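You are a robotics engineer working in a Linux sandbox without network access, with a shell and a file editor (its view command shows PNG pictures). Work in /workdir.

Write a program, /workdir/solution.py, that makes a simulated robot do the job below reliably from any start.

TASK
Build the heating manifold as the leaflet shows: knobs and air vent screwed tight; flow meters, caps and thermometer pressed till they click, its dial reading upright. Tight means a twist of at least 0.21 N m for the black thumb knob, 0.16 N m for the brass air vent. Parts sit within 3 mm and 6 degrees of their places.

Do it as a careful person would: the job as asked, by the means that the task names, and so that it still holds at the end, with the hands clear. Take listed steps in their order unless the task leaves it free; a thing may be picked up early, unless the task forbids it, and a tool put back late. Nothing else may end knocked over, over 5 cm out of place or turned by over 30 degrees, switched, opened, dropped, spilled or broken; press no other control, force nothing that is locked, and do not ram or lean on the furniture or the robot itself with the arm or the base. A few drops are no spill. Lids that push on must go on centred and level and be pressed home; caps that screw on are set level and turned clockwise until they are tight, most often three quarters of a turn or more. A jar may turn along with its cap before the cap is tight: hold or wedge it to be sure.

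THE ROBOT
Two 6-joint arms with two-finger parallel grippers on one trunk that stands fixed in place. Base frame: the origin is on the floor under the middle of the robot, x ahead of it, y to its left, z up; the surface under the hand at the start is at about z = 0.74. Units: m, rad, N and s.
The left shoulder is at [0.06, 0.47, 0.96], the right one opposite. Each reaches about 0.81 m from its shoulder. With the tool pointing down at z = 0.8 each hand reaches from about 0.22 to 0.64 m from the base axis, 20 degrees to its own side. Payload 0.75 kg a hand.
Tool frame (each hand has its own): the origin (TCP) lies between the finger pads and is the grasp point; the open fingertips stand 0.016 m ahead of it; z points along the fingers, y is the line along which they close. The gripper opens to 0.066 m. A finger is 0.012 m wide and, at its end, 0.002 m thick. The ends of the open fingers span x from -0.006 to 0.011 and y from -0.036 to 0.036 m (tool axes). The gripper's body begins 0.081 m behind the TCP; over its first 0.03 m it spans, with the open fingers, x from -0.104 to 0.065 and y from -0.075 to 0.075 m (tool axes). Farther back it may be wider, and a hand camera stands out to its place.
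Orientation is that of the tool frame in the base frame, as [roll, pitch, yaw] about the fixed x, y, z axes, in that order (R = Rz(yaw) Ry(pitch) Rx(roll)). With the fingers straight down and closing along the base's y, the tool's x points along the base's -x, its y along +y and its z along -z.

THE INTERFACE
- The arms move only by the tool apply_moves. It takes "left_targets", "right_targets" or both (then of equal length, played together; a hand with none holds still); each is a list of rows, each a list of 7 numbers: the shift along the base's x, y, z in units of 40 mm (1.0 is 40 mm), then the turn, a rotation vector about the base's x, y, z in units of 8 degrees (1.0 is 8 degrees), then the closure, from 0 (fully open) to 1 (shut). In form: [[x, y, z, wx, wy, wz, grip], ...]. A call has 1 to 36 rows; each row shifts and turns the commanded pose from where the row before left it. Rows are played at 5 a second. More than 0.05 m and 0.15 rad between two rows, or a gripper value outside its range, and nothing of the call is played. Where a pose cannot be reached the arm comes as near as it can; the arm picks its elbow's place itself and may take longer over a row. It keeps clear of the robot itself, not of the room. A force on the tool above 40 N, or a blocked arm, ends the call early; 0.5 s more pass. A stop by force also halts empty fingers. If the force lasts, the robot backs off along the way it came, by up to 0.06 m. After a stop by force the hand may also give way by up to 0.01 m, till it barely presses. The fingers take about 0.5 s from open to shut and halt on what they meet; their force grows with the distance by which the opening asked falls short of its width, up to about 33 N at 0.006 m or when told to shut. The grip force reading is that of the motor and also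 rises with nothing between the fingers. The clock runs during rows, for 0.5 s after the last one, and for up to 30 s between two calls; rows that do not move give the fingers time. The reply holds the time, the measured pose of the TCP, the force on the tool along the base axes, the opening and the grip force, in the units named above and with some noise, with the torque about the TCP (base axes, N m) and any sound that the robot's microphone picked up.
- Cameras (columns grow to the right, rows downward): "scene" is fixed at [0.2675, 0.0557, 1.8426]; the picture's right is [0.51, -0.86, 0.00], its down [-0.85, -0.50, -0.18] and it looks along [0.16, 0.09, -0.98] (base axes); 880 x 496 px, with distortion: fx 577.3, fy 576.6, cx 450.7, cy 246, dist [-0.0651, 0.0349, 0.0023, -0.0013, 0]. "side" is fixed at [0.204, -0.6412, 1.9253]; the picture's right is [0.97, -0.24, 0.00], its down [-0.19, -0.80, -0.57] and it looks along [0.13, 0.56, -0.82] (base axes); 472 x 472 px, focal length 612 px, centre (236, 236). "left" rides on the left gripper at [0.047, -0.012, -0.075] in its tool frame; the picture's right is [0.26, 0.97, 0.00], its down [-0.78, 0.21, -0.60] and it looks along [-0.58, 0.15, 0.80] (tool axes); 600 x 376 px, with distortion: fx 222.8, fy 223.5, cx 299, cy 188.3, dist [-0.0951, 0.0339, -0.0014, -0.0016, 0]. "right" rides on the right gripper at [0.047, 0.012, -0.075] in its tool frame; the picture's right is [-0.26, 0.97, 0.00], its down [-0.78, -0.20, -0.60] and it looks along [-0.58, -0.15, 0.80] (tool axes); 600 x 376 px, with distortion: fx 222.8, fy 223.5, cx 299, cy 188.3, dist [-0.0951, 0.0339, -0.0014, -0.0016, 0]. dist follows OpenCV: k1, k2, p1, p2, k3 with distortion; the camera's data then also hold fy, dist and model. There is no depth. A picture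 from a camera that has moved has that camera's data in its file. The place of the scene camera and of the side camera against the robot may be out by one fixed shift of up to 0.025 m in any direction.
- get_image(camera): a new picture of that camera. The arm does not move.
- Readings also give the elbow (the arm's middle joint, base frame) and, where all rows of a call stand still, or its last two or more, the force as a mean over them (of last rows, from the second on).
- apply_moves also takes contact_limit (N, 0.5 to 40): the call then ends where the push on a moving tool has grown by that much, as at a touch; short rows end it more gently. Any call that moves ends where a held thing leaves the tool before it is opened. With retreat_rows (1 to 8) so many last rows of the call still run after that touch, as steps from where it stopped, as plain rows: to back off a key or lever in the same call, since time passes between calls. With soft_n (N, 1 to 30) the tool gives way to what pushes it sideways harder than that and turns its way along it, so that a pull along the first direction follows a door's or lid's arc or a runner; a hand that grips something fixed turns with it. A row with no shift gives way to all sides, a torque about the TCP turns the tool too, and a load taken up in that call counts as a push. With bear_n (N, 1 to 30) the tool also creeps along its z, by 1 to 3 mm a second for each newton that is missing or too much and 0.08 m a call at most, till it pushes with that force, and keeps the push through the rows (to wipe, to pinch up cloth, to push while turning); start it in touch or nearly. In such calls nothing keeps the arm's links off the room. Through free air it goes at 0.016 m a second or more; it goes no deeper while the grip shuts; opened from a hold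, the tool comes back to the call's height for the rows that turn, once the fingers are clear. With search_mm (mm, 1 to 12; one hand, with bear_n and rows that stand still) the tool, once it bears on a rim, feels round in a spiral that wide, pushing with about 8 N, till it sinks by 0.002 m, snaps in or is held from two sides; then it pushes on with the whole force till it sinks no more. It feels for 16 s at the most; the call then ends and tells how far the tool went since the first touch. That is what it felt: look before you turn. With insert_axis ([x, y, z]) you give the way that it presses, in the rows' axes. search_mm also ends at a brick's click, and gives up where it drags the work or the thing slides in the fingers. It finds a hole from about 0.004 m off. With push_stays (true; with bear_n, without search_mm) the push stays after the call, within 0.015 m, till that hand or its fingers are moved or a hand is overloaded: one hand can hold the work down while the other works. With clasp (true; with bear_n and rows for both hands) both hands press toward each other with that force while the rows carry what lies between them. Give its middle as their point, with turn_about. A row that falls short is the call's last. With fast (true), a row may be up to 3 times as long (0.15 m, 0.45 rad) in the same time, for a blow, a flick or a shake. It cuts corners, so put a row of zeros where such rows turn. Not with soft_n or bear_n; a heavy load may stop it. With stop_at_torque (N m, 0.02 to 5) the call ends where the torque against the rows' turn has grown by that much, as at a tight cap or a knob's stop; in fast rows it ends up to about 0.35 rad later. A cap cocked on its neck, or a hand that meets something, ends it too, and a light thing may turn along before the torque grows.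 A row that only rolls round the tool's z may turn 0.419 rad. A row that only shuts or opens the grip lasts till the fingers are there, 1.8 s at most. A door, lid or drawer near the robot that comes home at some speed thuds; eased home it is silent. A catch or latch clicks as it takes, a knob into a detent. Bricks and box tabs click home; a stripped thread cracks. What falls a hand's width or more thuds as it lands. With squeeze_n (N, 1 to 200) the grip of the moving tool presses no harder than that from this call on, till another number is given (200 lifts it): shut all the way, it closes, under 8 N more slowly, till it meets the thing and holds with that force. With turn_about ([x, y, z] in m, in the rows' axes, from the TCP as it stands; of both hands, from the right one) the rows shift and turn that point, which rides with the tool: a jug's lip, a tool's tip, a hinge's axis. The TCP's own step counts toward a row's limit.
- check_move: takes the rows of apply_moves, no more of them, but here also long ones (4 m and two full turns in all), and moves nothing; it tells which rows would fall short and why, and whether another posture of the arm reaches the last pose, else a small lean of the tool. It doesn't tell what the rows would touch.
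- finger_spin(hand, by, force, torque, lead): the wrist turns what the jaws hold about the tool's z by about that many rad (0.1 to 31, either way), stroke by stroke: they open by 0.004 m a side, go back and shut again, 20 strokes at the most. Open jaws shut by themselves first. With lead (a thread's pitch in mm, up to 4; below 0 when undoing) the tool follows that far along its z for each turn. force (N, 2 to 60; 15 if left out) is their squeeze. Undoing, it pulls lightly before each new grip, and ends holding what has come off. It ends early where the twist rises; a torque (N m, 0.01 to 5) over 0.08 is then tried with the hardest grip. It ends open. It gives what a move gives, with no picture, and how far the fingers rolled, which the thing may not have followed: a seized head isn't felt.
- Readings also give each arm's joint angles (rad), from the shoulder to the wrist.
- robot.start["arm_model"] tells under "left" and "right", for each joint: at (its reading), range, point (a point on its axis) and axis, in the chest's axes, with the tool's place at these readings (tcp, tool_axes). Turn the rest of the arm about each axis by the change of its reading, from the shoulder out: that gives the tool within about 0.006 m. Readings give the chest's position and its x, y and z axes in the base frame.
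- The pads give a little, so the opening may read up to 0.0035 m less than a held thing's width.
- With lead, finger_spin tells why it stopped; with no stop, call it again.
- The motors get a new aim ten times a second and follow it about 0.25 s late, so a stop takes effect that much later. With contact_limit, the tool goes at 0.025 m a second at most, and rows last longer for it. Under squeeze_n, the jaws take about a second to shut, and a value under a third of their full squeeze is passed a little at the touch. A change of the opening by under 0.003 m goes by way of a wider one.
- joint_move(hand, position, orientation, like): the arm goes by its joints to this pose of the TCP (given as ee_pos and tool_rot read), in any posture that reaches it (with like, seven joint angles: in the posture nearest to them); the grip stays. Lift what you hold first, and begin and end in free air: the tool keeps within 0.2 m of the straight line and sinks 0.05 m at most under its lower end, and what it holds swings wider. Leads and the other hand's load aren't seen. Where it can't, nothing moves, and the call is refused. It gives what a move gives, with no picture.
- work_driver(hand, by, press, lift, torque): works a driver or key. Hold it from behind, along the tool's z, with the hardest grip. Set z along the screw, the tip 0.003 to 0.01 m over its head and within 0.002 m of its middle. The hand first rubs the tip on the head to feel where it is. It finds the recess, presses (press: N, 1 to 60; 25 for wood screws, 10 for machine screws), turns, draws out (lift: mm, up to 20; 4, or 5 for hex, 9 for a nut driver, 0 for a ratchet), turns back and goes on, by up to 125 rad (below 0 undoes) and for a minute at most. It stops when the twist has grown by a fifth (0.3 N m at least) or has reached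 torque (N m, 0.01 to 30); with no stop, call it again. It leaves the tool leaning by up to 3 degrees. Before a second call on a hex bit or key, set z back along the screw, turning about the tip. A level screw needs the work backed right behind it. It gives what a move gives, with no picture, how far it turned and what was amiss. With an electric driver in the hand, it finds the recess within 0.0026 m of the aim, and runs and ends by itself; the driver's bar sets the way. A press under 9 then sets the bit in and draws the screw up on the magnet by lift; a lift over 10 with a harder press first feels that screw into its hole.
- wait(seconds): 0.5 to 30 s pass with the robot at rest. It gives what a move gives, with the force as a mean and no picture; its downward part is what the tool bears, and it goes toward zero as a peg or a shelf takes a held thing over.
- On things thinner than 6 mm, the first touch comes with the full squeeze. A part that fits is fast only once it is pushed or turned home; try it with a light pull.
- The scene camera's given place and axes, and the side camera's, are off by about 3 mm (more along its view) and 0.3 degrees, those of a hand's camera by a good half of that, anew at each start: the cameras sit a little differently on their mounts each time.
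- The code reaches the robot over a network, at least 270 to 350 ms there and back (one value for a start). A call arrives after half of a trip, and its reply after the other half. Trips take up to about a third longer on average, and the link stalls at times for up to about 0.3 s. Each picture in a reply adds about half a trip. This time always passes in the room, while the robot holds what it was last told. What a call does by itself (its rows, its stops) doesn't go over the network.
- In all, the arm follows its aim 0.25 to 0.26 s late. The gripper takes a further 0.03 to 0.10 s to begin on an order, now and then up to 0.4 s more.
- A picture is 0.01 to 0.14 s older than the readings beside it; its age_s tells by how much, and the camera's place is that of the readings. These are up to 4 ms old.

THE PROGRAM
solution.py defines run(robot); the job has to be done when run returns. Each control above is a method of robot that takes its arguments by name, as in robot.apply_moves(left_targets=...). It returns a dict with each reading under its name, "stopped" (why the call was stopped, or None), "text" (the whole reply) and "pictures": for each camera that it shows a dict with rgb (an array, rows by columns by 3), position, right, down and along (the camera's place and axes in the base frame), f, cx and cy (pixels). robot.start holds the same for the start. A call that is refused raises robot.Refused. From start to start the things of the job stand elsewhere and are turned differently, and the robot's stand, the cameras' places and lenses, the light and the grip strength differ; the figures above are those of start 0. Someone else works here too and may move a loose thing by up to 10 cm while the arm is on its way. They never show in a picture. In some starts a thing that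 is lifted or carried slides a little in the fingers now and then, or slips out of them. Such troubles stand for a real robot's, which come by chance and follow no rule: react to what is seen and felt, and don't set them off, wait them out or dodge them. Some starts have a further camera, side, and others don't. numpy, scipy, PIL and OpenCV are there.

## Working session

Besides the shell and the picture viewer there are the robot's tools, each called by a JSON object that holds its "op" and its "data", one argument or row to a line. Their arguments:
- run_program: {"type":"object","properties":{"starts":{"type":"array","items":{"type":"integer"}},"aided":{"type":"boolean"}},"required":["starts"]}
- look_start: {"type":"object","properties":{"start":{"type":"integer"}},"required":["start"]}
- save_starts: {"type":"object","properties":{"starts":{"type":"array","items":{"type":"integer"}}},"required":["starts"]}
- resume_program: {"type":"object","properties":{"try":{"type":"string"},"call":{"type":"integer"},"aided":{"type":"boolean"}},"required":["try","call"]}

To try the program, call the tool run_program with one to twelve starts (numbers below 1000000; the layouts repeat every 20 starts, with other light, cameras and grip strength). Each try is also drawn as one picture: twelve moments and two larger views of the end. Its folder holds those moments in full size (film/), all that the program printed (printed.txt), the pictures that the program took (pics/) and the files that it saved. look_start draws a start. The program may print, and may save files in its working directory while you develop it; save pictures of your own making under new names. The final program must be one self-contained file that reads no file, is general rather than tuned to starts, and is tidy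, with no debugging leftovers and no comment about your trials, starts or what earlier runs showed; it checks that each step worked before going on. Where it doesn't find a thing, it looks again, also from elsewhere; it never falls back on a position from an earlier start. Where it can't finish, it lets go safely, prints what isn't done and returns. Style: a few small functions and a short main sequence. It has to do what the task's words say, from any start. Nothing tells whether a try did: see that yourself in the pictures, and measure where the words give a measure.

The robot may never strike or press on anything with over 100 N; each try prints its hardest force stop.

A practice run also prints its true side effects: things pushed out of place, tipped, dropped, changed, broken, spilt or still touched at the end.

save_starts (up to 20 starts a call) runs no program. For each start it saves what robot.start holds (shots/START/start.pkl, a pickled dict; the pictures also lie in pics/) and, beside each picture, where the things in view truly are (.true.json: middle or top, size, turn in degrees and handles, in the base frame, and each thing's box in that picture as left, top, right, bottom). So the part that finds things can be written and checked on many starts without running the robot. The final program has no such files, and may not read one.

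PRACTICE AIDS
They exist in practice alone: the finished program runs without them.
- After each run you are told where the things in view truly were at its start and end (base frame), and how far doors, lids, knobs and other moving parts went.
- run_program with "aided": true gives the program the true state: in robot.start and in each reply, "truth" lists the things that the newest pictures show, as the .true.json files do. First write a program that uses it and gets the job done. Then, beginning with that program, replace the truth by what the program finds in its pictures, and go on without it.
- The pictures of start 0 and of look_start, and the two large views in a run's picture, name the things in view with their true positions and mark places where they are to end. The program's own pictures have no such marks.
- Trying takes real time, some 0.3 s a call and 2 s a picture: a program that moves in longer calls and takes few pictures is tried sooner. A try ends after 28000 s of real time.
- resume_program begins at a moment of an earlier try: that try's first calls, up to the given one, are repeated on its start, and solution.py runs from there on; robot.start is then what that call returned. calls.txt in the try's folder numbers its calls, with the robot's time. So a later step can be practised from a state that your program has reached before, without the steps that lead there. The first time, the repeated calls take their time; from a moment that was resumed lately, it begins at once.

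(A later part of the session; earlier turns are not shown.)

```bash
cd /workdir; cat src/g_skills.py; cat src/h_main.py
```

```text
# ---------------------------------------------------------------- the bench and the way over it

# Where each hand looks from to see the whole bench: x, y (mm), heading, tilt. The first two show the plate.
TOURS = {
    "right": [(380, -50, 50, 15), (440, -90, 85, 15), (570, -150, 0, 20), (450, -350, 90, 20), (410, -250, 120, -10),
              (250, -250, 90, -10), (210, -100, 0, -10)],
    "left": [(380, 220, -40, 15), (470, 230, -90, 20), (530, 100, -30, 20), (530, 350, 30, -10), (490, 400, 60, -10),
             (530, 400, 30, 5), (290, 350, -30, -10), (250, 350, 0, 5), (210, 250, 0, 5)],
}
TOUR_HEIGHT, PLATFORM_EDGE, PLATFORM_HEIGHT = 910, 0.18, 0.094
OPEN_AIR = Ground(np.full(GRID.shape[:2], 0.125, np.float32))


def within_reach(arm, tool):
    while arm.joints_for(tool)[2] < 0.5:
        tool = nudged(tool, np.r_[0.005 * unit(arm.shoulder - apply(tool, (0, 0, -WRIST_TO_TOOL))), 0, 0, 0])
    return tool


def travel(arm, goal, ground, load=()):
    """Rises, swings over at the lowest height that clears everything, and comes down on the goal."""
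    start, routes = arm.tool, []
    points = np.vstack([hand_points(20, round(arm.opening)), hand_points(20, round(arm.gap)), *load])
    for rise in np.arange(0.025, 0.2, 0.02):
        up, over = (within_reach(arm, raised(tool, max(goal[2, 3] + rise - tool[2, 3], 0))) for tool in (start, goal))
        middle = swing(arm.joints_for(up), arm.joints_for(over))
        sagged = pose((0, 0, -0.02)) @ arm.tool_at(middle)
        routes.append((min(ground.crowding(sagged, points).max(), 9), up, middle, over))
    _, up, middle, over = min(routes[::-1 if routes[-1][0] == 9 else 1], key=lambda route: route[0])
    arm.follow(np.r_[arm.joints_for(straight(start, up)), middle[:1], middle, middle[-1:], arm.joints_for(straight(over, goal))])
    if np.linalg.norm(arm.tool[:3, 3] - goal[:3, 3]) > 0.06:
        raise Trouble(f"the {arm.name} hand fell short")


def park(arm):
    """Takes the arm out of the other's way and out of the scene camera's sight."""
    goal = grasp((10, -arm.side * 230, 1000), arm.side * 101, 0)
    if np.linalg.norm(arm.tool[:3, 3] - goal[:3, 3]) > 0.08:
        travel(arm, goal, OPEN_AIR)


class Bench:
    """What stands where, in the frame of the scene camera."""

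    def __init__(self, robot):
        self.robot, self.arms = robot, [Arm(robot, name) for name in TOURS]
        self.plate, self.fixed, self.loose, self.camera_lift = None, [], [], 0.0
        self.visits, self.glimpses = [], []
        self.asides = itertools.cycle([(0, 0), (10, 40), (10, -40), (35, 0)])

    def thing(self, kind):
        return next((thing for thing in self.fixed if thing.kind == kind), None)

    def goal(self, step):
        base = self.thing(step.base)
        place = base.place if base else self.goal(next(other for other in STEPS if other.kind == step.base))
        return place @ pose(np.array(step.seat) * MM)

    def count_in(self, thing, step, offset=(0,) * 6):
        """Takes the part as mounted."""
        thing.place, thing.base = nudged(self.goal(step), offset), self.thing(step.base)
        self.loose.remove(thing)
        self.fixed.append(thing)

    def ground(self, without=(), covered_by=None):
        """The heights of all things but these; what a part will cover once it is in place does not count."""
        heights = np.max([self.scenery] + [thing.heights for thing in self.fixed + self.loose if thing not in without], axis=0)
        if covered_by:
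            heights = np.where(covered_by.heights > 0, np.minimum(heights, covered_by.place[2, 3] - BENCH), heights)
        return Ground(np.float32(heights))

    def assembly(self, base):
        """One model of the base and all that is mounted on it."""
        parts = [thing for thing in self.fixed if thing is base or thing.base is base]
        return Model([(colour, *(apply(inverse(base.place) @ thing.place, ring * MM) / MM for ring in rings))
                      for thing in parts for colour, *rings in thing.model.solids], 3)

    def in_view(self, view, base=None, *but):
        """The view, aware of the mounted things that may hide something."""
        view.occluders += [(thing.model, thing.place) for thing in self.fixed
                           if thing.base and thing.base is not base and thing not in (base, *but)]
        return view

    def overview(self):
        """A picture from above with both arms out of the way. The first one also places the plate."""
        for arm in self.arms:
            park(arm)
        picture = self.robot.get_image(camera="scene")["pictures"]["scene"]
        if not self.plate:
            view, model = View(picture, camera_of(picture)), MODELS["plate"]
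            guesses = itertools.islice(proposals([view], "plate", RESTS["plate"][0], False), 6)
            fit = max((Fit(view, model, guess.place @ turn, spread(5, 12, 0.3, 2)) for guess in guesses for turn in turns((0, 180))),
                      key=lambda fit: fit.score - 0.1 * (fit.place[0, 0] < 0), default=None)
            if not fit or fit.score < 0.35:
                raise Trouble("no base plate in sight")
            self.camera_lift = BENCH - fit.place[2, 3]
            self.plate = Thing("plate", pose((*fit.place[:2, 3], BENCH), (0, 0, yaw_of(fit.place))))
            self.fixed.append(self.plate)
            self.foreign, self.scenery = surroundings(View(picture, raised(view.camera, self.camera_lift)), self.plate)
        return View(picture, raised(camera_of(picture), self.camera_lift))

    def tour(self, arm, aside):
        """Pictures of the whole bench from one hand, so far aside of its usual spots; those that show the plate calibrate the arm."""
        shots, model, place = [], self.assembly(self.plate), self.plate.place
        arm.gap = FULL_OPENING
        for x, y, heading, tilt in TOURS[arm.name]:
            travel(arm, within_reach(arm, grasp((x + aside[0], y + aside[1], TOUR_HEIGHT), heading, tilt)), OPEN_AIR)
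            picture = arm.look().picture
            arm.find_fingers(picture)
            shots.append((picture, arm.joints))
            fit = Fit(self.in_view(arm.view(*shots[-1]), self.plate), model, place, arm.vagueness(arm.joints, place[:3, 3]))
            if fit.score > 0.4 and fit.share > 0.25:
                arm.learn(arm.joints, place, fit)
        park(arm)
        return [arm.view(*shot) for shot in shots]

    def survey(self, index):
        """Finds the parts of this step and of the later ones, each time from other spots."""
        aside = next(self.asides)
        views = [self.overview()] + [view for arm in self.arms for view in self.tour(arm, aside)] + self.glimpses
        platform = GRID[:, 0, 0] < PLATFORM_EDGE + np.mean([arm.errors[12] for arm in self.arms])
        self.scenery[platform], self.foreign[platform] = PLATFORM_HEIGHT, True
        wanted = [step.kind for step in STEPS[index:]] + ["rack"] * (not self.thing("rack"))
        found = find([self.in_view(view) for view in views], wanted, self.fixed, self.foreign, self.loose)
        self.fixed += [thing for thing in found if thing.kind == "rack"]
        self.loose, self.glimpses = [thing for thing in found if thing.kind != "rack"], []


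# ---------------------------------------------------------------- looking closely

def sight(bench, arm, thing, place, across):
    """Where the hand's camera sees a loose part that should be near this place."""
    view = bench.in_view(arm.look(), None, thing)
    doubt = Thing(thing.kind, place).doubt(across / 2) + spread(across, across / 2, 0.3, 0.3 * (thing.kind not in ROUND))
    shifts = (0, 0.042, -0.042) if thing.kind in BARS else (0,)
    fits = [Fit(view, thing.model, place @ pose((0, shift, 0)), doubt) for shift in shifts]
    if fits[0].score < max(0.26, *(fit.score - 0.02 for fit in fits)):
        bench.glimpses.append(view)
        raise Trouble(f"the {thing.kind} is not where it was")
    return fits[0].place


def check_hold(arm, shift=0.4, turn=0.25):
    """Learns from a picture how the part sits in the hand; returns the view.

    The part is taken to have moved by about so many millimetres and degrees, unless the picture clearly shows that it slid.
    """
    view, thing, tool = arm.look(), arm.move.thing, arm.tool
    carry = lever(tool[:3, :3] @ (arm.held[:3, 3] - PAD)) @ np.kron(np.eye(2), tool[:3, :3])
    turn, fits = 2.5 if arm.payload else turn, []
    for handicap, shifts, angles in ((0, (shift, shift / 2, shift), (turn,) * 3), (0.13, (3, 0.7, 3), (1.5, 7, 1.5)), (0.2, (6, 2, 6), (6, 12, 6))):
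        doubt = np.diag(np.square(np.r_[np.multiply(shifts, MM), np.multiply(angles, DEG)]))
        fit = Fit(view, thing.model, tool @ arm.held, carry @ doubt @ carry.T)
        fits.append((fit.score - handicap, fit))
    score, fit = max(fits, key=lambda pair: pair[0])
    if score < 0.18:
        raise Trouble(f"the {thing.kind} does not sit well in the hand")
    arm.held = inverse(tool) @ fit.place @ (dial_turn(view, fit.place) if thing.kind == "thermometer" and arm.move.direct else np.eye(4))
    view.occluders.append((thing.model, fit.place))
    return view


def site_in(view, bench, arm, step):
    """Where this view shows the place of the step's part, or None if it does not show it well."""
    base = bench.thing(step.base)
    doubt = arm.vagueness(arm.joints, base.place[:3, 3]) + spread(1.2, 1.8, 0.3, 0.2)
    fit = Fit(bench.in_view(view, base), bench.assembly(base), base.place, doubt)
    miss = difference(fit.place, base.place)
    if fit.score > 0.3 and miss @ np.linalg.solve(doubt, miss) < 25:
        return fit.place @ pose(np.array(step.seat) * MM)


def check_seat(bench, arm, thing, step):
    """Makes sure that the part sits in its place, if need be from farther off, and counts it as mounted."""
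    goal, (across, lean, yaw) = bench.goal(step), (0.7, 2, 0) if thing.kind in ROUND else (2, 1, 1.5)
    for _ in range(3):
        view = arm.look()
        view.occluders.append((thing.model, goal))
        seen = site_in(view, bench, arm, step)
        seen = goal if seen is None else seen
        view = bench.in_view(arm.view(view.picture, arm.joints))
        fit = Fit(view, thing.model, raised(seen, 2 * MM), spread(across, 4, lean, yaw))
        miss, empty = difference(fit.place, seen), thing.kind == "insert" and Fit(view, OPEN_PORT, seen, spread(0.5, 0.5, 0.1, 0)).score
        if fit.score > max(0.28, empty) and abs(miss[2]) < 3.5 * MM and np.hypot(*miss[:2]) < 4 * MM and np.linalg.norm(miss[3:]) < 7 * DEG:
            return bench.count_in(thing, step, miss * ON_THE_LEVEL * (thing.kind not in ROUND))
        arm.slide(within_reach(arm, raised(arm.tool, 0.02)), still=2)
    raise Trouble(f"the {thing.kind} does not sit in its place")


# ---------------------------------------------------------------- handling

def roomy_gap(ground, tool, width):
    """How wide the fingers may open at this pose."""
    wide = min(width + 24, FULL_OPENING)
    return wide if ground.crowding(tool[None], hand_points(width, wide))[0] < 1 else width + GAP


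def approach(bench, arm, thing, grip, gap):
    """Brings the open fingers round the part; returns the part's pose as this hand sees it."""
    for other in bench.arms:
        if other is not arm:
            park(other)
    arm.gap = gap
    travel(arm, raised(thing.place @ grip, 0.055), bench.ground())
    place = sight(bench, arm, thing, thing.place, 4)
    for height in (0.038, 0.012):
        arm.creep(raised(place @ grip, height), PAD)
    place = sight(bench, arm, thing, place, 1.5)
    arm.settle(place @ grip, PAD, across=0.9)
    return place


def shut(arm, kind, width):
    arm.set_fingers(0, squeeze_n=12 if kind == "bridge" else 200)
    if abs(arm.opening - width) > 4.5:
        raise Trouble(f"the fingers missed the {kind}")


def pick(bench, move):
    """Lifts the part."""
    arm, thing = move.arm, move.thing
    place = approach(bench, arm, thing, move.grip, roomy_gap(bench.ground([thing]), thing.place @ move.grip, move.width))
    shut(arm, thing.kind, move.width)
    arm.move, arm.held, arm.payload = move, inverse(arm.tool) @ place, BAR_WEIGHT * (thing.kind in BARS)
    arm.slide(within_reach(arm, raised(arm.tool, 0.05)), 0.012, still=2)
    if not arm.holds:
        raise Trouble(f"the {thing.kind} slipped")
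    check_hold(arm, 1.5, 0.5 if thing.upright else 3)


def let_go(arm, gap):
    """Opens the fingers and draws them up and away."""
    arm.set_fingers(gap, squeeze_n=200)
    arm.move, arm.payload = None, 0.0
    arm.slide(within_reach(arm, raised(arm.tool, 0.045)), 0.012)


def carry(bench, arm, place):
    """Takes the part over the place; a heavy one a little short of it, because the arm mends a miss best outwards."""
    thing, short = arm.move.thing, 1.7 * MM * arm.payload * unit(arm.shoulder - place[:3, 3]) * (1, 1, 0)
    travel(arm, pose(short) @ place @ inverse(arm.held), bench.ground([thing]), [apply(arm.held, thing.model.points[::5])])


def height_over(arm, place):
    """How many millimetres the held part is above the place."""
    return difference(arm.tool @ arm.held, place)[2] / MM


def lower(arm, place, height):
    """Lowers the part to so many millimetres above the place."""
    arm.creep(raised(place, height * MM) @ inverse(arm.held), arm.held[:3, 3], 0.005, still=2)


def touch_down(arm, place, heights):
    """Lowers the part through these heights above the place till something bears it."""
    for height in heights:
        lower(arm, place, height)
        if arm.ease():
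            return


def lay_flat(arm, thing):
    """Lowers a bridge that stands slanted on its end onto its feet; it turns between the pads while the hand rights itself."""
    tool, foot = arm.tool, pose(min(apply(thing.place, thing.model.corners), key=lambda corner: corner[2]))
    fall = unit(np.cross(thing.place[:3, 2], (0, 0, 1))) * np.arccos(thing.place[2, 2])
    righting, pads = np.cross((0, 0, 1), tool[:3, 2]), apply(tool, PAD)

    def tipped(share):
        return foot @ pose(turn=share * fall) @ inverse(foot)
    tools = [pose(apply(tipped(0.9 * share), pads), 0.7 * share ** 2 * righting) @ pose(-pads) @ tool for share in eased(12)]
    arm.follow(arm.joints_for([raised(tool, -5 * MM) for tool in [tool, *tools]]), still=2)
    thing.place = tipped(1) @ thing.place


def set_down(bench, arm, place):
    """Puts the part on the bench."""
    thing, width = arm.move.thing, arm.move.width
    carry(bench, arm, raised(place, 0.035))
    with contextlib.suppress(Trouble):
        check_hold(arm)
    arm.settle(raised(place, 0.012) @ inverse(arm.held), arm.held[:3, 3], across=2)
    touch_down(arm, place, range(4, -16, -3))
    thing.place = nudged(place, difference(arm.tool @ arm.held, place) * ON_THE_LEVEL)
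    if thing.kind == "bridge" and abs(thing.place[2, 2]) < 0.5 and abs(arm.held[1, 1]) > 0.9:
        lay_flat(arm, thing)
    arm.set_fingers(width + 3)
    let_go(arm, roomy_gap(bench.ground([thing]), arm.tool, width))
    bench.visits.append(place)
    if thing.upright:
        thing.place = nudged(thing.place, difference(sight(bench, arm, thing, thing.place, 2.5), thing.place) * ON_THE_LEVEL)


def put_down_here(arm):
    """Lowers the part onto whatever lies below it."""
    thing = arm.move.thing
    thing.place = arm.tool @ arm.held
    touch_down(arm, thing.place, range(-6, -200, -6))
    thing.place = arm.tool @ arm.held


def offer(bench, arm, step, turn):
    """Brings the part just over its mate, by pictures that show both; returns its place as this hand sees it."""
    place = bench.goal(step) @ turn
    for height in (22, 13):
        lower(arm, place, step.mouth + height)
        seen = site_in(check_hold(arm), bench, arm, step)
        place = place if seen is None else seen @ turn
    return place


def press(arm):
    """Presses down harder and harder; tells whether it clicked. Each joint is led by what it gives, so the hand keeps its line."""
    start = last = arm.joints
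    with contextlib.suppress(Trouble):
        for force in (8, 14, 20, 26):
            if not arm.clicked:
                aim = start - arm.give(start) * force
                arm.steer(np.linspace(last, aim, 4))
                last = aim
        arm.steer(np.linspace(last, start, 4), still=0)
    return arm.clicked


def feed(arm, place, step):
    """Lowers the part into its mate, wriggling it where it catches; tells whether it went in."""
    lower(arm, place, step.mouth + 2)
    for height, enough in ((step.mouth - 7, step.mouth - 2.5), (step.rest, step.within)):
        lower(arm, place, height)
        for radius in (2.5, 4.5):
            if height_over(arm, place) > enough and not arm.clicked:
                arm.wriggle(radius * MM)
                place = nudged(place, difference(arm.tool @ arm.held, place) * (1, 1, 0, 0, 0, 0))
        if height_over(arm, place) > enough:
            return False
    return True


def insert(bench, arm, step, turn):
    """Lowers the part onto its mate and presses it home if it clicks; failing that, looks again and tries a little to the side."""
    arm.clicked = False
    carry(bench, arm, raised(bench.goal(step) @ turn, (step.mouth + 40) * MM))
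    for shift in [(0, 0), (0, 0), (0, 2), (0, -2), (2, 0), (-2, 0)]:
        place = nudged(offer(bench, arm, step, turn), np.r_[shift, 0, 0, 0, 0] * MM)
        arm.settle(raised(place, (step.mouth + 7) * MM) @ inverse(arm.held), arm.held[:3, 3], upward=3.5)
        entered = feed(arm, place, step)
        if (arm.clicked or entered and press(arm)) if step.kind in CLICKING else entered:
            return
        arm.slide(within_reach(arm, raised(arm.tool, 0.05)), 0.012, still=2)
        check_hold(arm, 1, 0.7)
    raise Trouble(f"the {step.kind} does not go in")


def swivel(arm, angle, rise=0.0, **options):
    """Turns the hand about the upright through its pads; tells whether the torque stopped it."""
    pads, shares = pose(apply(arm.tool, PAD)), eased(int(abs(angle) / 8) + 1)
    tools = [pads @ pose((0, 0, rise * share), (0, 0, angle * share * DEG)) @ inverse(pads) @ arm.tool for share in shares]
    return arm.follow(arm.joints_for(tools), **options)


def screw(bench, thing):
    """Turns the part clockwise, stroke by stroke, till two strokes running meet the torque; returns the arm."""
    (point, width, *_), stops = HOLDS[thing.kind][0], 0
    arm, tilt, heading, stroke = best_stroke(bench, thing)
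    thing.place, grip = pose(thing.place[:3, 3]), grasp(point, heading, tilt)
    place = approach(bench, arm, thing, grip, width + 14)
    for _ in range(3600 // stroke + 8):
        arm.settle(place @ grip, PAD, across=1.5, upward=3.5, tries=3)
        if abs(arm.miss(place @ grip, PAD)[2]) > 5 * MM:
            continue
        shut(arm, thing.kind, width)
        height = arm.tool[2, 3]
        stopped = swivel(arm, -stroke, -3 * MM, still=2, stop_at_torque=TORQUES[thing.kind])
        turn = (30 - yaw_of(arm.tool @ inverse(grip)) / DEG) % 360 - 30
        stops = stops + 1 if stopped and (not stops or turn < 25) else 0
        if stops == 2:
            swivel(arm, -10, still=2)
            let_go(arm, width + 14)
            return arm
        if arm.tool[2, 3] > height + 3 * MM:
            arm.slide(raised(arm.tool, height - arm.tool[2, 3]), still=2)
            arm.ease()
        arm.set_fingers(width + 14)
        swivel(arm, turn, (place @ grip)[2, 3] + 3 * MM - arm.tool[2, 3])
        fit = Fit(bench.in_view(arm.look()), thing.model, place, spread(1.5, 1, 0.3, 0))
        place = pose(fit.place[:3, 3]) if fit.score > 0.23 else place
    raise Trouble(f"the {thing.kind} does not get tight")


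# ---------------------------------------------------------------- the job

MOVES_PER_TRY, TRIES_PER_STEP = 8, 8


def mount(bench, arm, step, turn):
    """Puts the held part in its place; a click tells that it is home."""
    thing, width = arm.move.thing, arm.move.width
    insert(bench, arm, step, turn)
    arm.move, thing.place = None, raised(bench.goal(step), max(step.rest, 0) * MM) @ turn
    if thing.kind in CLICKING:
        bench.count_in(thing, step)
    let_go(arm, roomy_gap(bench.ground([thing], thing), arm.tool, width))


def bring(bench, index):
    """Moves parts till the step's own is in its place; returns that part and the arm that brought it."""
    for _ in range(MOVES_PER_TRY):
        move = next_move(bench, index)
        pick(bench, move)
        place, turn = move.router.drop_off(move.arm, move.direct)
        if place is move.router.goal:
            mount(bench, move.arm, STEPS[index], turn)
            return move.thing, move.arm
        set_down(bench, move.arm, place @ turn)
        if not move.thing.upright:
            bench.survey(index)
    raise Trouble("the parts keep getting in the way")


def do_step(bench, index):
    step = STEPS[index]
    if step.kind in TORQUES:
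        begun = [thing for thing in bench.loose if thing.kind == step.kind and thing.upright
                 and np.linalg.norm(difference(thing.place, bench.goal(step))[:3] * (2, 2, 1)) < 9 * MM]
        thing = begun[0] if begun else bring(bench, index)[0]
        arm = screw(bench, thing)
    else:
        thing, arm = bring(bench, index)
    if step.kind not in CLICKING:
        check_seat(bench, arm, thing, step)


def free_hands(bench):
    """Stands on the bench what a hand still holds, and takes both hands clear."""
    for arm in bench.arms:
        for _ in range(2):
            with contextlib.suppress(Trouble, bench.robot.Refused):
                if arm.holds:
                    place, turn = arm.move.router.drop_off(arm, direct=False)
                    set_down(bench, arm, place @ turn)
        with contextlib.suppress(Trouble, bench.robot.Refused):
            if arm.holds:
                put_down_here(arm)
        for _ in range(2):
            with contextlib.suppress(Trouble, bench.robot.Refused):
                if not arm.gap:
                    let_go(arm, min(arm.opening + GAP, FULL_OPENING))
                park(arm)


def see_through(bench, index):
    """Does a step and tells whether it worked. After trouble it looks over the whole bench again and tries anew."""
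    bench.visits = []
    for attempt in range(TRIES_PER_STEP):
        try:
            if attempt or not index:
                bench.survey(index)
            do_step(bench, index)
        except (Trouble, bench.robot.Refused) as trouble:
            print(f"Step {index + 1}, {STEPS[index].kind}: {trouble}")
            for arm in bench.arms:
                arm.mishaps.append(arm.tool)
            free_hands(bench)
        if sum(bool(thing.base) for thing in bench.fixed) > index:
            return True
    return False


def run(robot):
    bench = Bench(robot)
    for index in range(len(STEPS)):
        if not see_through(bench, index):
            print("Not done:", ", ".join(step.kind for step in STEPS[index:]))
            return
    free_hands(bench)
    print("The manifold is built.")
```

```bash
cd /workdir; cat src/d_arm.py; cat src/exp.py 2>/dev/null || cat exp.py
```

```text
# ---------------------------------------------------------------- arms

UPPER_ARM, FOREARM, WRIST_TO_TOOL, ELBOW_CRANK = 0.30586, 0.3, 0.19974, 0.196
JOINT_RANGES = np.array([(-3, -1.8, 0.3, -3, 0.1, -3.02), (3, 1.2, 3, 3, 2.12, 3.02)])
FULL_OPENING, SHOULDER_STRENGTH, BAR_WEIGHT = 66, 14.2, 6.0
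GIVE = np.array([4, 4.5, 4, 4, 4, 4]) * 1e-3
FRICTION, TOUCH = 3, 6.5


def about(axis, angles):
    """Rotation matrices about the x (0), y (1) or z (2) axis."""
    matrix = np.zeros(np.shape(angles) + (3, 3))
    i, j = (axis + 1) % 3, (axis + 2) % 3
    matrix[..., axis, axis] = 1
    matrix[..., i, i] = matrix[..., j, j] = np.cos(angles)
    matrix[..., j, i], matrix[..., i, j] = np.sin(angles), -np.sin(angles)
    return matrix


def camera_of(picture):
    axes = np.column_stack([picture["right"], picture["down"], picture["along"]])
    return pose(picture["position"], Rotation.from_matrix(axes).as_rotvec())


class Linkage:
    """An arm's kinematics, with the errors of its joint readings as far as they have been learned."""

    def __init__(self, start, name):
        geometry = start["arm_model"][name]
        self.side = np.sign(geometry["axis"][0][2])
        self.shoulder = np.add(start["chest position"], geometry["point"][1])
        self.errors, self.payload = np.zeros(15), 0.0
        self.doubt = np.diag(np.square([1 * DEG] * 3 + [2 * DEG] * 3 + [0.25 * DEG] * 6 + [0.015, 0.015, 0.001]))

    def chain(self, joints):
        """Tool poses, joint axes and points on these axes."""
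        waist, shoulder, elbow, twist, pitch, roll = np.moveaxis(joints, -1, 0)
        base = about(2, self.side * waist)
        forearm = base @ about(1, shoulder + elbow)
        wrist = forearm @ about(2, self.side * twist)
        tool = np.zeros(waist.shape + (4, 4))
        tool[..., :3, :3] = wrist @ about(1, pitch) @ about(2, self.side * roll)
        middle = self.shoulder + UPPER_ARM * (base @ about(1, shoulder + ELBOW_CRANK))[..., 2]
        end = middle + FOREARM * forearm[..., 2]
        tool[..., :3, 3], tool[..., 3, 3] = end + WRIST_TO_TOOL * tool[..., :3, 2], 1
        axes = [self.side * base[..., 2], base[..., 1], base[..., 1], self.side * forearm[..., 2], wrist[..., 1],
                self.side * tool[..., :3, 2]]
        return tool, np.stack(axes, -2), np.stack(np.broadcast_arrays(self.shoulder, self.shoulder, middle, end, end, end), -2)

    def unchain(self, tools):
        """Joint angles for tool poses; the elbow is straight where the pose is too far."""
        x, y, z = np.moveaxis(tools[..., :3, 3] - WRIST_TO_TOOL * tools[..., :3, 2] - self.shoulder, -1, 0)
        cosine = (x * x + y * y + z * z - UPPER_ARM ** 2 - FOREARM ** 2) / (2 * UPPER_ARM * FOREARM)
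        heading, bend = np.arctan2(y, x), np.arccos(np.clip(cosine, -1, 1))
        upper = np.arctan2(np.hypot(x, y), z) - np.arctan2(FOREARM * np.sin(bend), UPPER_ARM + FOREARM * np.cos(bend))
        hand = about(1, -upper - bend) @ about(2, -heading) @ tools[..., :3, :3]
        return np.stack([self.side * heading, upper - ELBOW_CRANK, bend + ELBOW_CRANK,
                         self.side * np.arctan2(hand[..., 1, 2], hand[..., 0, 2]), np.arccos(np.clip(hand[..., 2, 2], -1, 1)),
                         self.side * np.arctan2(hand[..., 2, 1], -hand[..., 2, 0])], -1)

    def loads(self, joints, payload=None):
        """Rough torques of the weight of the arm and its payload on the joints."""
        tool, axes, points = self.chain(joints)
        hand = (tool[..., :3, 3] - 0.11 * tool[..., :3, 2] - 0.012 * tool[..., :3, 0])[..., None, :]
        moment = 9 * (hand - points) + 8 * (points[..., 3:4, :] - points)
        moment += (payload or self.payload) * (tool[..., None, :3, 3] - points)
        moment[..., :2, :] += 8 * (points[..., 2:3, :] - self.shoulder)
        return np.cross(axes, moment)[..., 2] * -1

    def give(self, joints):
        """How far each joint yields to a newton that pushes the tool up."""
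        tool, axes, points = self.chain(joints)
        return GIVE * np.cross(axes, tool[:3, 3] - points)[:, 2]

    def with_shoulder(self, joints, shoulder):
        """Joint angles that put the tool on the same point with the shoulder at this angle; the hand tilts instead."""
        goal, joints = self.chain(joints)[0][:3, 3], np.r_[joints[0], shoulder, joints[2:]]
        for _ in range(3):
            tool, axes, points = self.chain(joints)
            joints[::2] += np.linalg.solve(np.cross(axes, tool[:3, 3] - points)[::2].T, goal - tool[:3, 3])
        return joints

    def influence(self, joints):
        """How the joints' true angles depend on the first twelve errors: offsets, sag and play."""
        loads = self.loads(joints)[..., None, :]
        every = np.broadcast_to(np.eye(6), loads.shape[:-2] + (6, 6))
        return np.concatenate([every, (every * loads)[..., 1:5], (every * np.tanh(loads / 0.05))[..., 3:5]], -1)

    def tool_at(self, joints):
        tools = self.chain(joints + self.influence(joints) @ self.errors[:12])[0]
        tools[..., :3, 3] += self.errors[12:]
        return tools

    def joints_for(self, tools):
        tools = np.array(tools)
        tools[..., :3, 3] -= self.errors[12:]
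        joints = self.unchain(tools)
        return joints - self.influence(joints - self.errors[:6]) @ self.errors[:12]

    def sensitivity(self, joints, point):
        """The step of a point that rides with the tool, per unit of each error."""
        _, axes, points = self.chain(joints)
        return np.c_[np.r_[np.cross(axes, point - self.errors[12:] - points).T, axes.T] @ self.influence(joints), np.eye(6, 3)]

    def play(self, joints, point):
        """Covariance of such a point's step from what no calibration removes."""
        slopes = self.sensitivity(joints, point)[:, :6] * [0.08, 0.1, 0.1, 0.15, 0.2, 0.15] * DEG
        return slopes @ slopes.T + spread(0.2, 0.2, 0.05, 0.05)

    def vagueness(self, joints, point):
        """Covariance of the step by which a fixed thing at this point may seem to be off."""
        slopes = self.sensitivity(joints, point)
        return slopes @ self.doubt @ slopes.T + self.play(joints, point)

    def learn(self, joints, truth, fit):
        """Kalman update from a fit of something whose pose is known."""
        slopes = -self.sensitivity(joints, truth[:3, 3])
        weight = fit.information @ np.linalg.inv(np.eye(6) + self.play(joints, truth[:3, 3]) @ fit.information)
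        self.doubt = np.linalg.inv(np.linalg.inv(self.doubt) + slopes.T @ weight @ slopes)
        self.errors = self.errors + self.doubt @ slopes.T @ weight @ difference(fit.place, truth)


def eased(count):
    """Shares of the way after each of so many rows, starting and ending gently."""
    share = np.arange(1, count + 1) / count
    return 0.35 * share + 0.65 * share * share * (3 - 2 * share)


def straight(start, goal, pace=0.025):
    """Tool poses, one a row, on the straight way to the goal."""
    step = difference(goal, start)
    count = int(max(np.linalg.norm(step[:3]) / pace, np.linalg.norm(step[3:]) / (3.5 * pace))) + 1
    return np.array([nudged(start, step * share) for share in eased(count)])


def swing(start, goal):
    """Joint angles, one set a row, on the straight way through joint space."""
    count = int(np.max(np.abs(goal - start) / [0.055, 0.055, 0.07, 0.11, 0.11, 0.11])) + 1
    return start + np.outer(eased(count), goal - start)


class Arm(Linkage):
    """Moves one arm and looks through its camera."""

    def __init__(self, robot, name):
        super().__init__(robot.start, name)
        self.robot, self.name = robot, name
        self.slack, self.gap, self.clicked = 0.0, FULL_OPENING, False
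        self.move, self.held, self.mishaps = None, None, []
        self.note(robot.start)
        picture = robot.start["pictures"][name]
        self.lens = self.mount = inverse(self.chain(self.joints)[0]) @ camera_of(picture)
        self.lens_doubt = spread(1.7, 1.7, 0.15, 0.15)
        self.find_fingers(picture)

    def note(self, reply):
        self.clicked |= "snap" in reply.get("text", "")
        turn = Rotation.from_euler("xyz", reply[self.name + "_tool_rot"]).as_rotvec()
        self.joints = self.unchain(pose(reply[self.name + "_ee_pos"], turn))
        self.opening, self.push = reply[self.name + "_gripper_width"] / MM, reply[self.name + "_ft_force"][2]
        return reply

    @property
    def tool(self):
        return self.tool_at(self.joints)

    @property
    def holds(self):
        return bool(self.move) and abs(self.opening - self.move.width) < 4.5

    def find_fingers(self, picture):
        """Learns how the camera sits on the gripper from a picture of the open fingers."""
        fit = Fit(View(picture, self.lens), finger_model(FULL_OPENING), np.eye(4), self.lens_doubt)
        if fit.score > 0.25:
            self.lens = inverse(fit.place) @ self.lens
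            self.lens_doubt = np.linalg.inv(np.linalg.inv(self.lens_doubt) + 0.1 * fit.information)

    def look(self):
        picture = self.robot.get_image(camera=self.name)["pictures"][self.name]
        self.joints = self.unchain(camera_of(picture) @ inverse(self.mount))
        return self.view(picture, self.joints)

    def view(self, picture, joints):
        """A picture, seen from where the camera is now believed to have been."""
        tool = self.tool_at(joints)
        return View(picture, tool @ self.lens, [(finger_model(round(self.opening), True), tool)])

    def play_rows(self, steps, **options):
        """Plays the steps; tells whether a limit on the torque ended them. Any other stop is trouble."""
        closure = float(np.clip(1 - self.gap / FULL_OPENING, 0, 1))
        rows = [[*map(float, step[:3] / 0.04), *map(float, step[3:] / (8 * DEG)), closure] for step in steps]
        for first in range(0, len(rows), 36):
            stop = self.note(self.robot.apply_moves(**{self.name + "_targets": rows[first:first + 36]}, **options))["stopped"]
            if stop:
                self.slack = 0.0
                if "torque grew" in stop:
                    return True
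                raise Trouble(stop)
        return False

    def steer(self, path, still=2, **options):
        """Shifts the arm's aim by the steps from each set of joint angles to the next."""
        tools, steps = self.chain(np.array(path))[0], []
        for start, end in zip(tools, tools[1:]):
            step = difference(end, start)
            count = int(max(np.linalg.norm(step[:3]) / 0.049, np.linalg.norm(step[3:]) / 0.148)) + 1
            steps += [step / count] * count
        return self.play_rows(steps + [np.zeros(6)] * still, **options)

    def follow(self, path, still=1, **options):
        """Steers through joint angles, leading the shoulder by what its friction holds back.

        Far out, the shoulder is too weak to rise with a bar in the hand; there the other joints stand in for it.
        """
        aims = [self.joints]
        for aim in path:
            highest = aims[-1][1] - 0.07 * (abs(self.loads(aims[-1])[1]) < SHOULDER_STRENGTH)
            aims.append(np.clip(self.with_shoulder(aim, highest) if self.payload and aim[1] < highest else aim, *JOINT_RANGES))
        aims = np.array(aims)
        for aim, turn, load in zip(aims, np.diff(aims[:, 1], prepend=aims[0, 1]), np.abs(self.loads(aims)[:, 1])):
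            band = 0.001 + 0.0015 * load
            self.slack = np.clip(self.slack + 3 * turn, -band, band)
            aim[1] += self.slack
        return self.steer(aims, still, **options)

    def slide(self, goal, pace=0.025, **options):
        """Moves the tool straight to the goal."""
        return self.follow(self.joints_for(straight(self.tool, goal, pace)), **options)

    def miss(self, goal, point):
        """The step that a point, given in the tool's frame, still lacks."""
        return lever(goal[:3, :3] @ point) @ difference(goal, self.tool)

    def creep(self, goal, point, pace=0.01, **options):
        """Brings the point to its place, never upwards. The wrist, which has least friction, makes up small misses."""
        tool, miss = self.tool, self.miss(goal, point)
        reach = tool[:3, :3] @ (point + (0, 0, WRIST_TO_TOOL))
        sweep = lever(reach)[:3, 3:]
        turn = np.r_[np.linalg.solve(sweep[:2, :2], miss[:2] - sweep[:2, 2] * miss[5]), miss[5]]
        if np.linalg.norm(turn - miss[3:]) > 1.3 * DEG:
            return self.slide(raised(goal, -max(miss[2], 0)), pace, **options)
        step = lever(tool[:3, 2] * WRIST_TO_TOOL) @ np.r_[0, 0, min(miss[2] - sweep[2] @ turn, 0), turn]
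        return self.slide(nudged(tool, step), pace, **options)

    def relief(self, push=0.0):
        """The turn of the joints that takes back all but so many newtons of the push on what the tool rests on."""
        return self.give(self.joints) * (self.push - FRICTION - push)

    def ease(self):
        """Takes back the push on what the tool rests on; tells whether there was any."""
        touches = self.push > TOUCH
        if touches:
            self.steer([self.joints, self.joints + self.relief()])
        return touches

    def wriggle(self, radius):
        """Leads the hand round a circle under a light push. The shoulder, which has most friction, takes no part."""
        rows, relief = np.arange(1, 15), self.relief(3.5 - self.payload)
        spots = radius * np.interp(rows, (0, 2, 12, 14), (0, 1, 1, 0)) * np.exp(1j * rows * 45 * DEG)
        aims = self.joints_for([pose((spot.real, spot.imag, 0)) @ self.tool for spot in spots])
        self.steer([self.joints] + [self.with_shoulder(aim, self.joints[1]) + relief for aim in aims])

    def settle(self, goal, point, across=0.6, upward=2.5, tries=6):
        """Creeps to the goal until the point lies within so many millimetres of its place.

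        From too low it comes down anew; where it touches something it stays just above that.
        """
        for attempt in range(tries + 1):
            if self.push > TOUCH:
                goal = raised(goal, MM - min(self.miss(goal, point)[2], 0))
                self.follow([self.joints_for(raised(self.tool, MM)) + self.relief()], still=2)
            miss = self.miss(goal, point)
            if np.hypot(*miss[:2]) < across * MM and abs(miss[2]) < upward * MM and np.linalg.norm(miss[3:]) < 1.6 * DEG:
                return True
            if attempt < tries and miss[2] > upward * MM:
                self.slide(raised(goal, 0.035), still=2)
                self.slide(raised(goal, 0.012), 0.015)
                self.creep(raised(goal, min(0.7 * miss[2], 0.007)), point)
            elif attempt < tries:
                self.creep(goal, point)
        return False

    def set_fingers(self, gap, **options):
        self.gap = gap
        self.play_rows([np.zeros(6)], **options)

_screw=screw
def kyaw(robot,arm):
    r=robot.calls[-1][3];p=r[arm.name+'_ee_pos'];t=[t for t in r.get('truth',[]) if 'knob' in t['name'] and np.hypot(t['centre'][0]-p[0],t['centre'][1]-p[1])<.03]
    return t[0]['yaw'] if t else np.nan
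def curve(bench,arm,steps):
    y0,k0,out=yaw_of(arm.tool),kyaw(bench.robot,arm),[]
    for a in steps:
        swivel(arm,a,still=3);r=bench.robot.calls[-1][3]
        out.append('%.0f/%.0f/%.2f'%((((yaw_of(arm.tool)-y0)/DEG+180)%360-180),(kyaw(bench.robot,arm)-k0+180)%360-180,r[arm.name+'_moment'][2]))
    say('CURVE',*out)
def screw(bench,thing):
    point,width,*_=HOLDS[thing.kind][0]
    arm,tilt,heading,stroke=best_stroke(bench,thing);say('CURVE',thing.kind,arm.name,tilt)
    thing.place,grip=pose(thing.place[:3,3]),grasp(point,heading,tilt);place=approach(bench,arm,thing,grip,width+14);total=0;phase=0
    for _ in range(3600//stroke+8):
        arm.settle(place@grip,PAD,across=1.5,upward=3.5,tries=3)
        if abs(arm.miss(place@grip,PAD)[2])>5*MM: continue
        shut(arm,thing.kind,width);height=arm.tool[2,3];left=(5.6 if thing.kind=='knob' else 3.5)*360-total
        if left>5: swivel(arm,-min(stroke,left),-3*MM,still=2,stop_at_torque=0.3)
        elif not phase:
            y=yaw_of(arm.tool);phase=swivel(arm,-min(stroke,90),-1*MM,still=2,stop_at_torque=0.15);say('CURVE stroke',phase,'%.0f'%(((yaw_of(arm.tool)-y)/DEG+180)%360-180))
            if phase: curve(bench,arm,[4,5,5,5,5,5])
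        else:
            curve(bench,arm,[-5]*12 if phase==1 else [-3]*7 if phase<4 else [3]*6+[-3]*10);phase+=1
        turn=(70-yaw_of(arm.tool@inverse(grip))/DEG)%360-70;total+=turn
        if phase==5:
            let_go(arm,width+14);return arm
        if arm.tool[2,3]>height+3*MM: arm.slide(raised(arm.tool,height-arm.tool[2,3]),still=2);arm.ease()
        arm.set_fingers(width+14);swivel(arm,turn,(place@grip)[2,3]+3*MM-arm.tool[2,3])
        fit=Fit(bench.in_view(arm.look()),thing.model,place,spread(1.5,1,0.3,0));place=pose(fit.place[:3,3]) if fit.score>.23 else place
    raise Trouble('not tight')
def tight(robot,n):
    global screw
    bench=Bench(robot);mine=screw
    for i in range(7):
        for attempt in range(3):
            try:
                if attempt or not i: bench.survey(i)
                do_step(bench,i);break
            except Trouble as e: say('CURVE trouble',e);free_hands(bench);screw=_screw
        screw=mine
    free_hands(bench)
def MAIN(robot):
    import re
    n=int(re.search(r'start(\d+)',os.getcwd()).group(1))
    return tight(robot,n) if n>=1000 else _run(robot)
```

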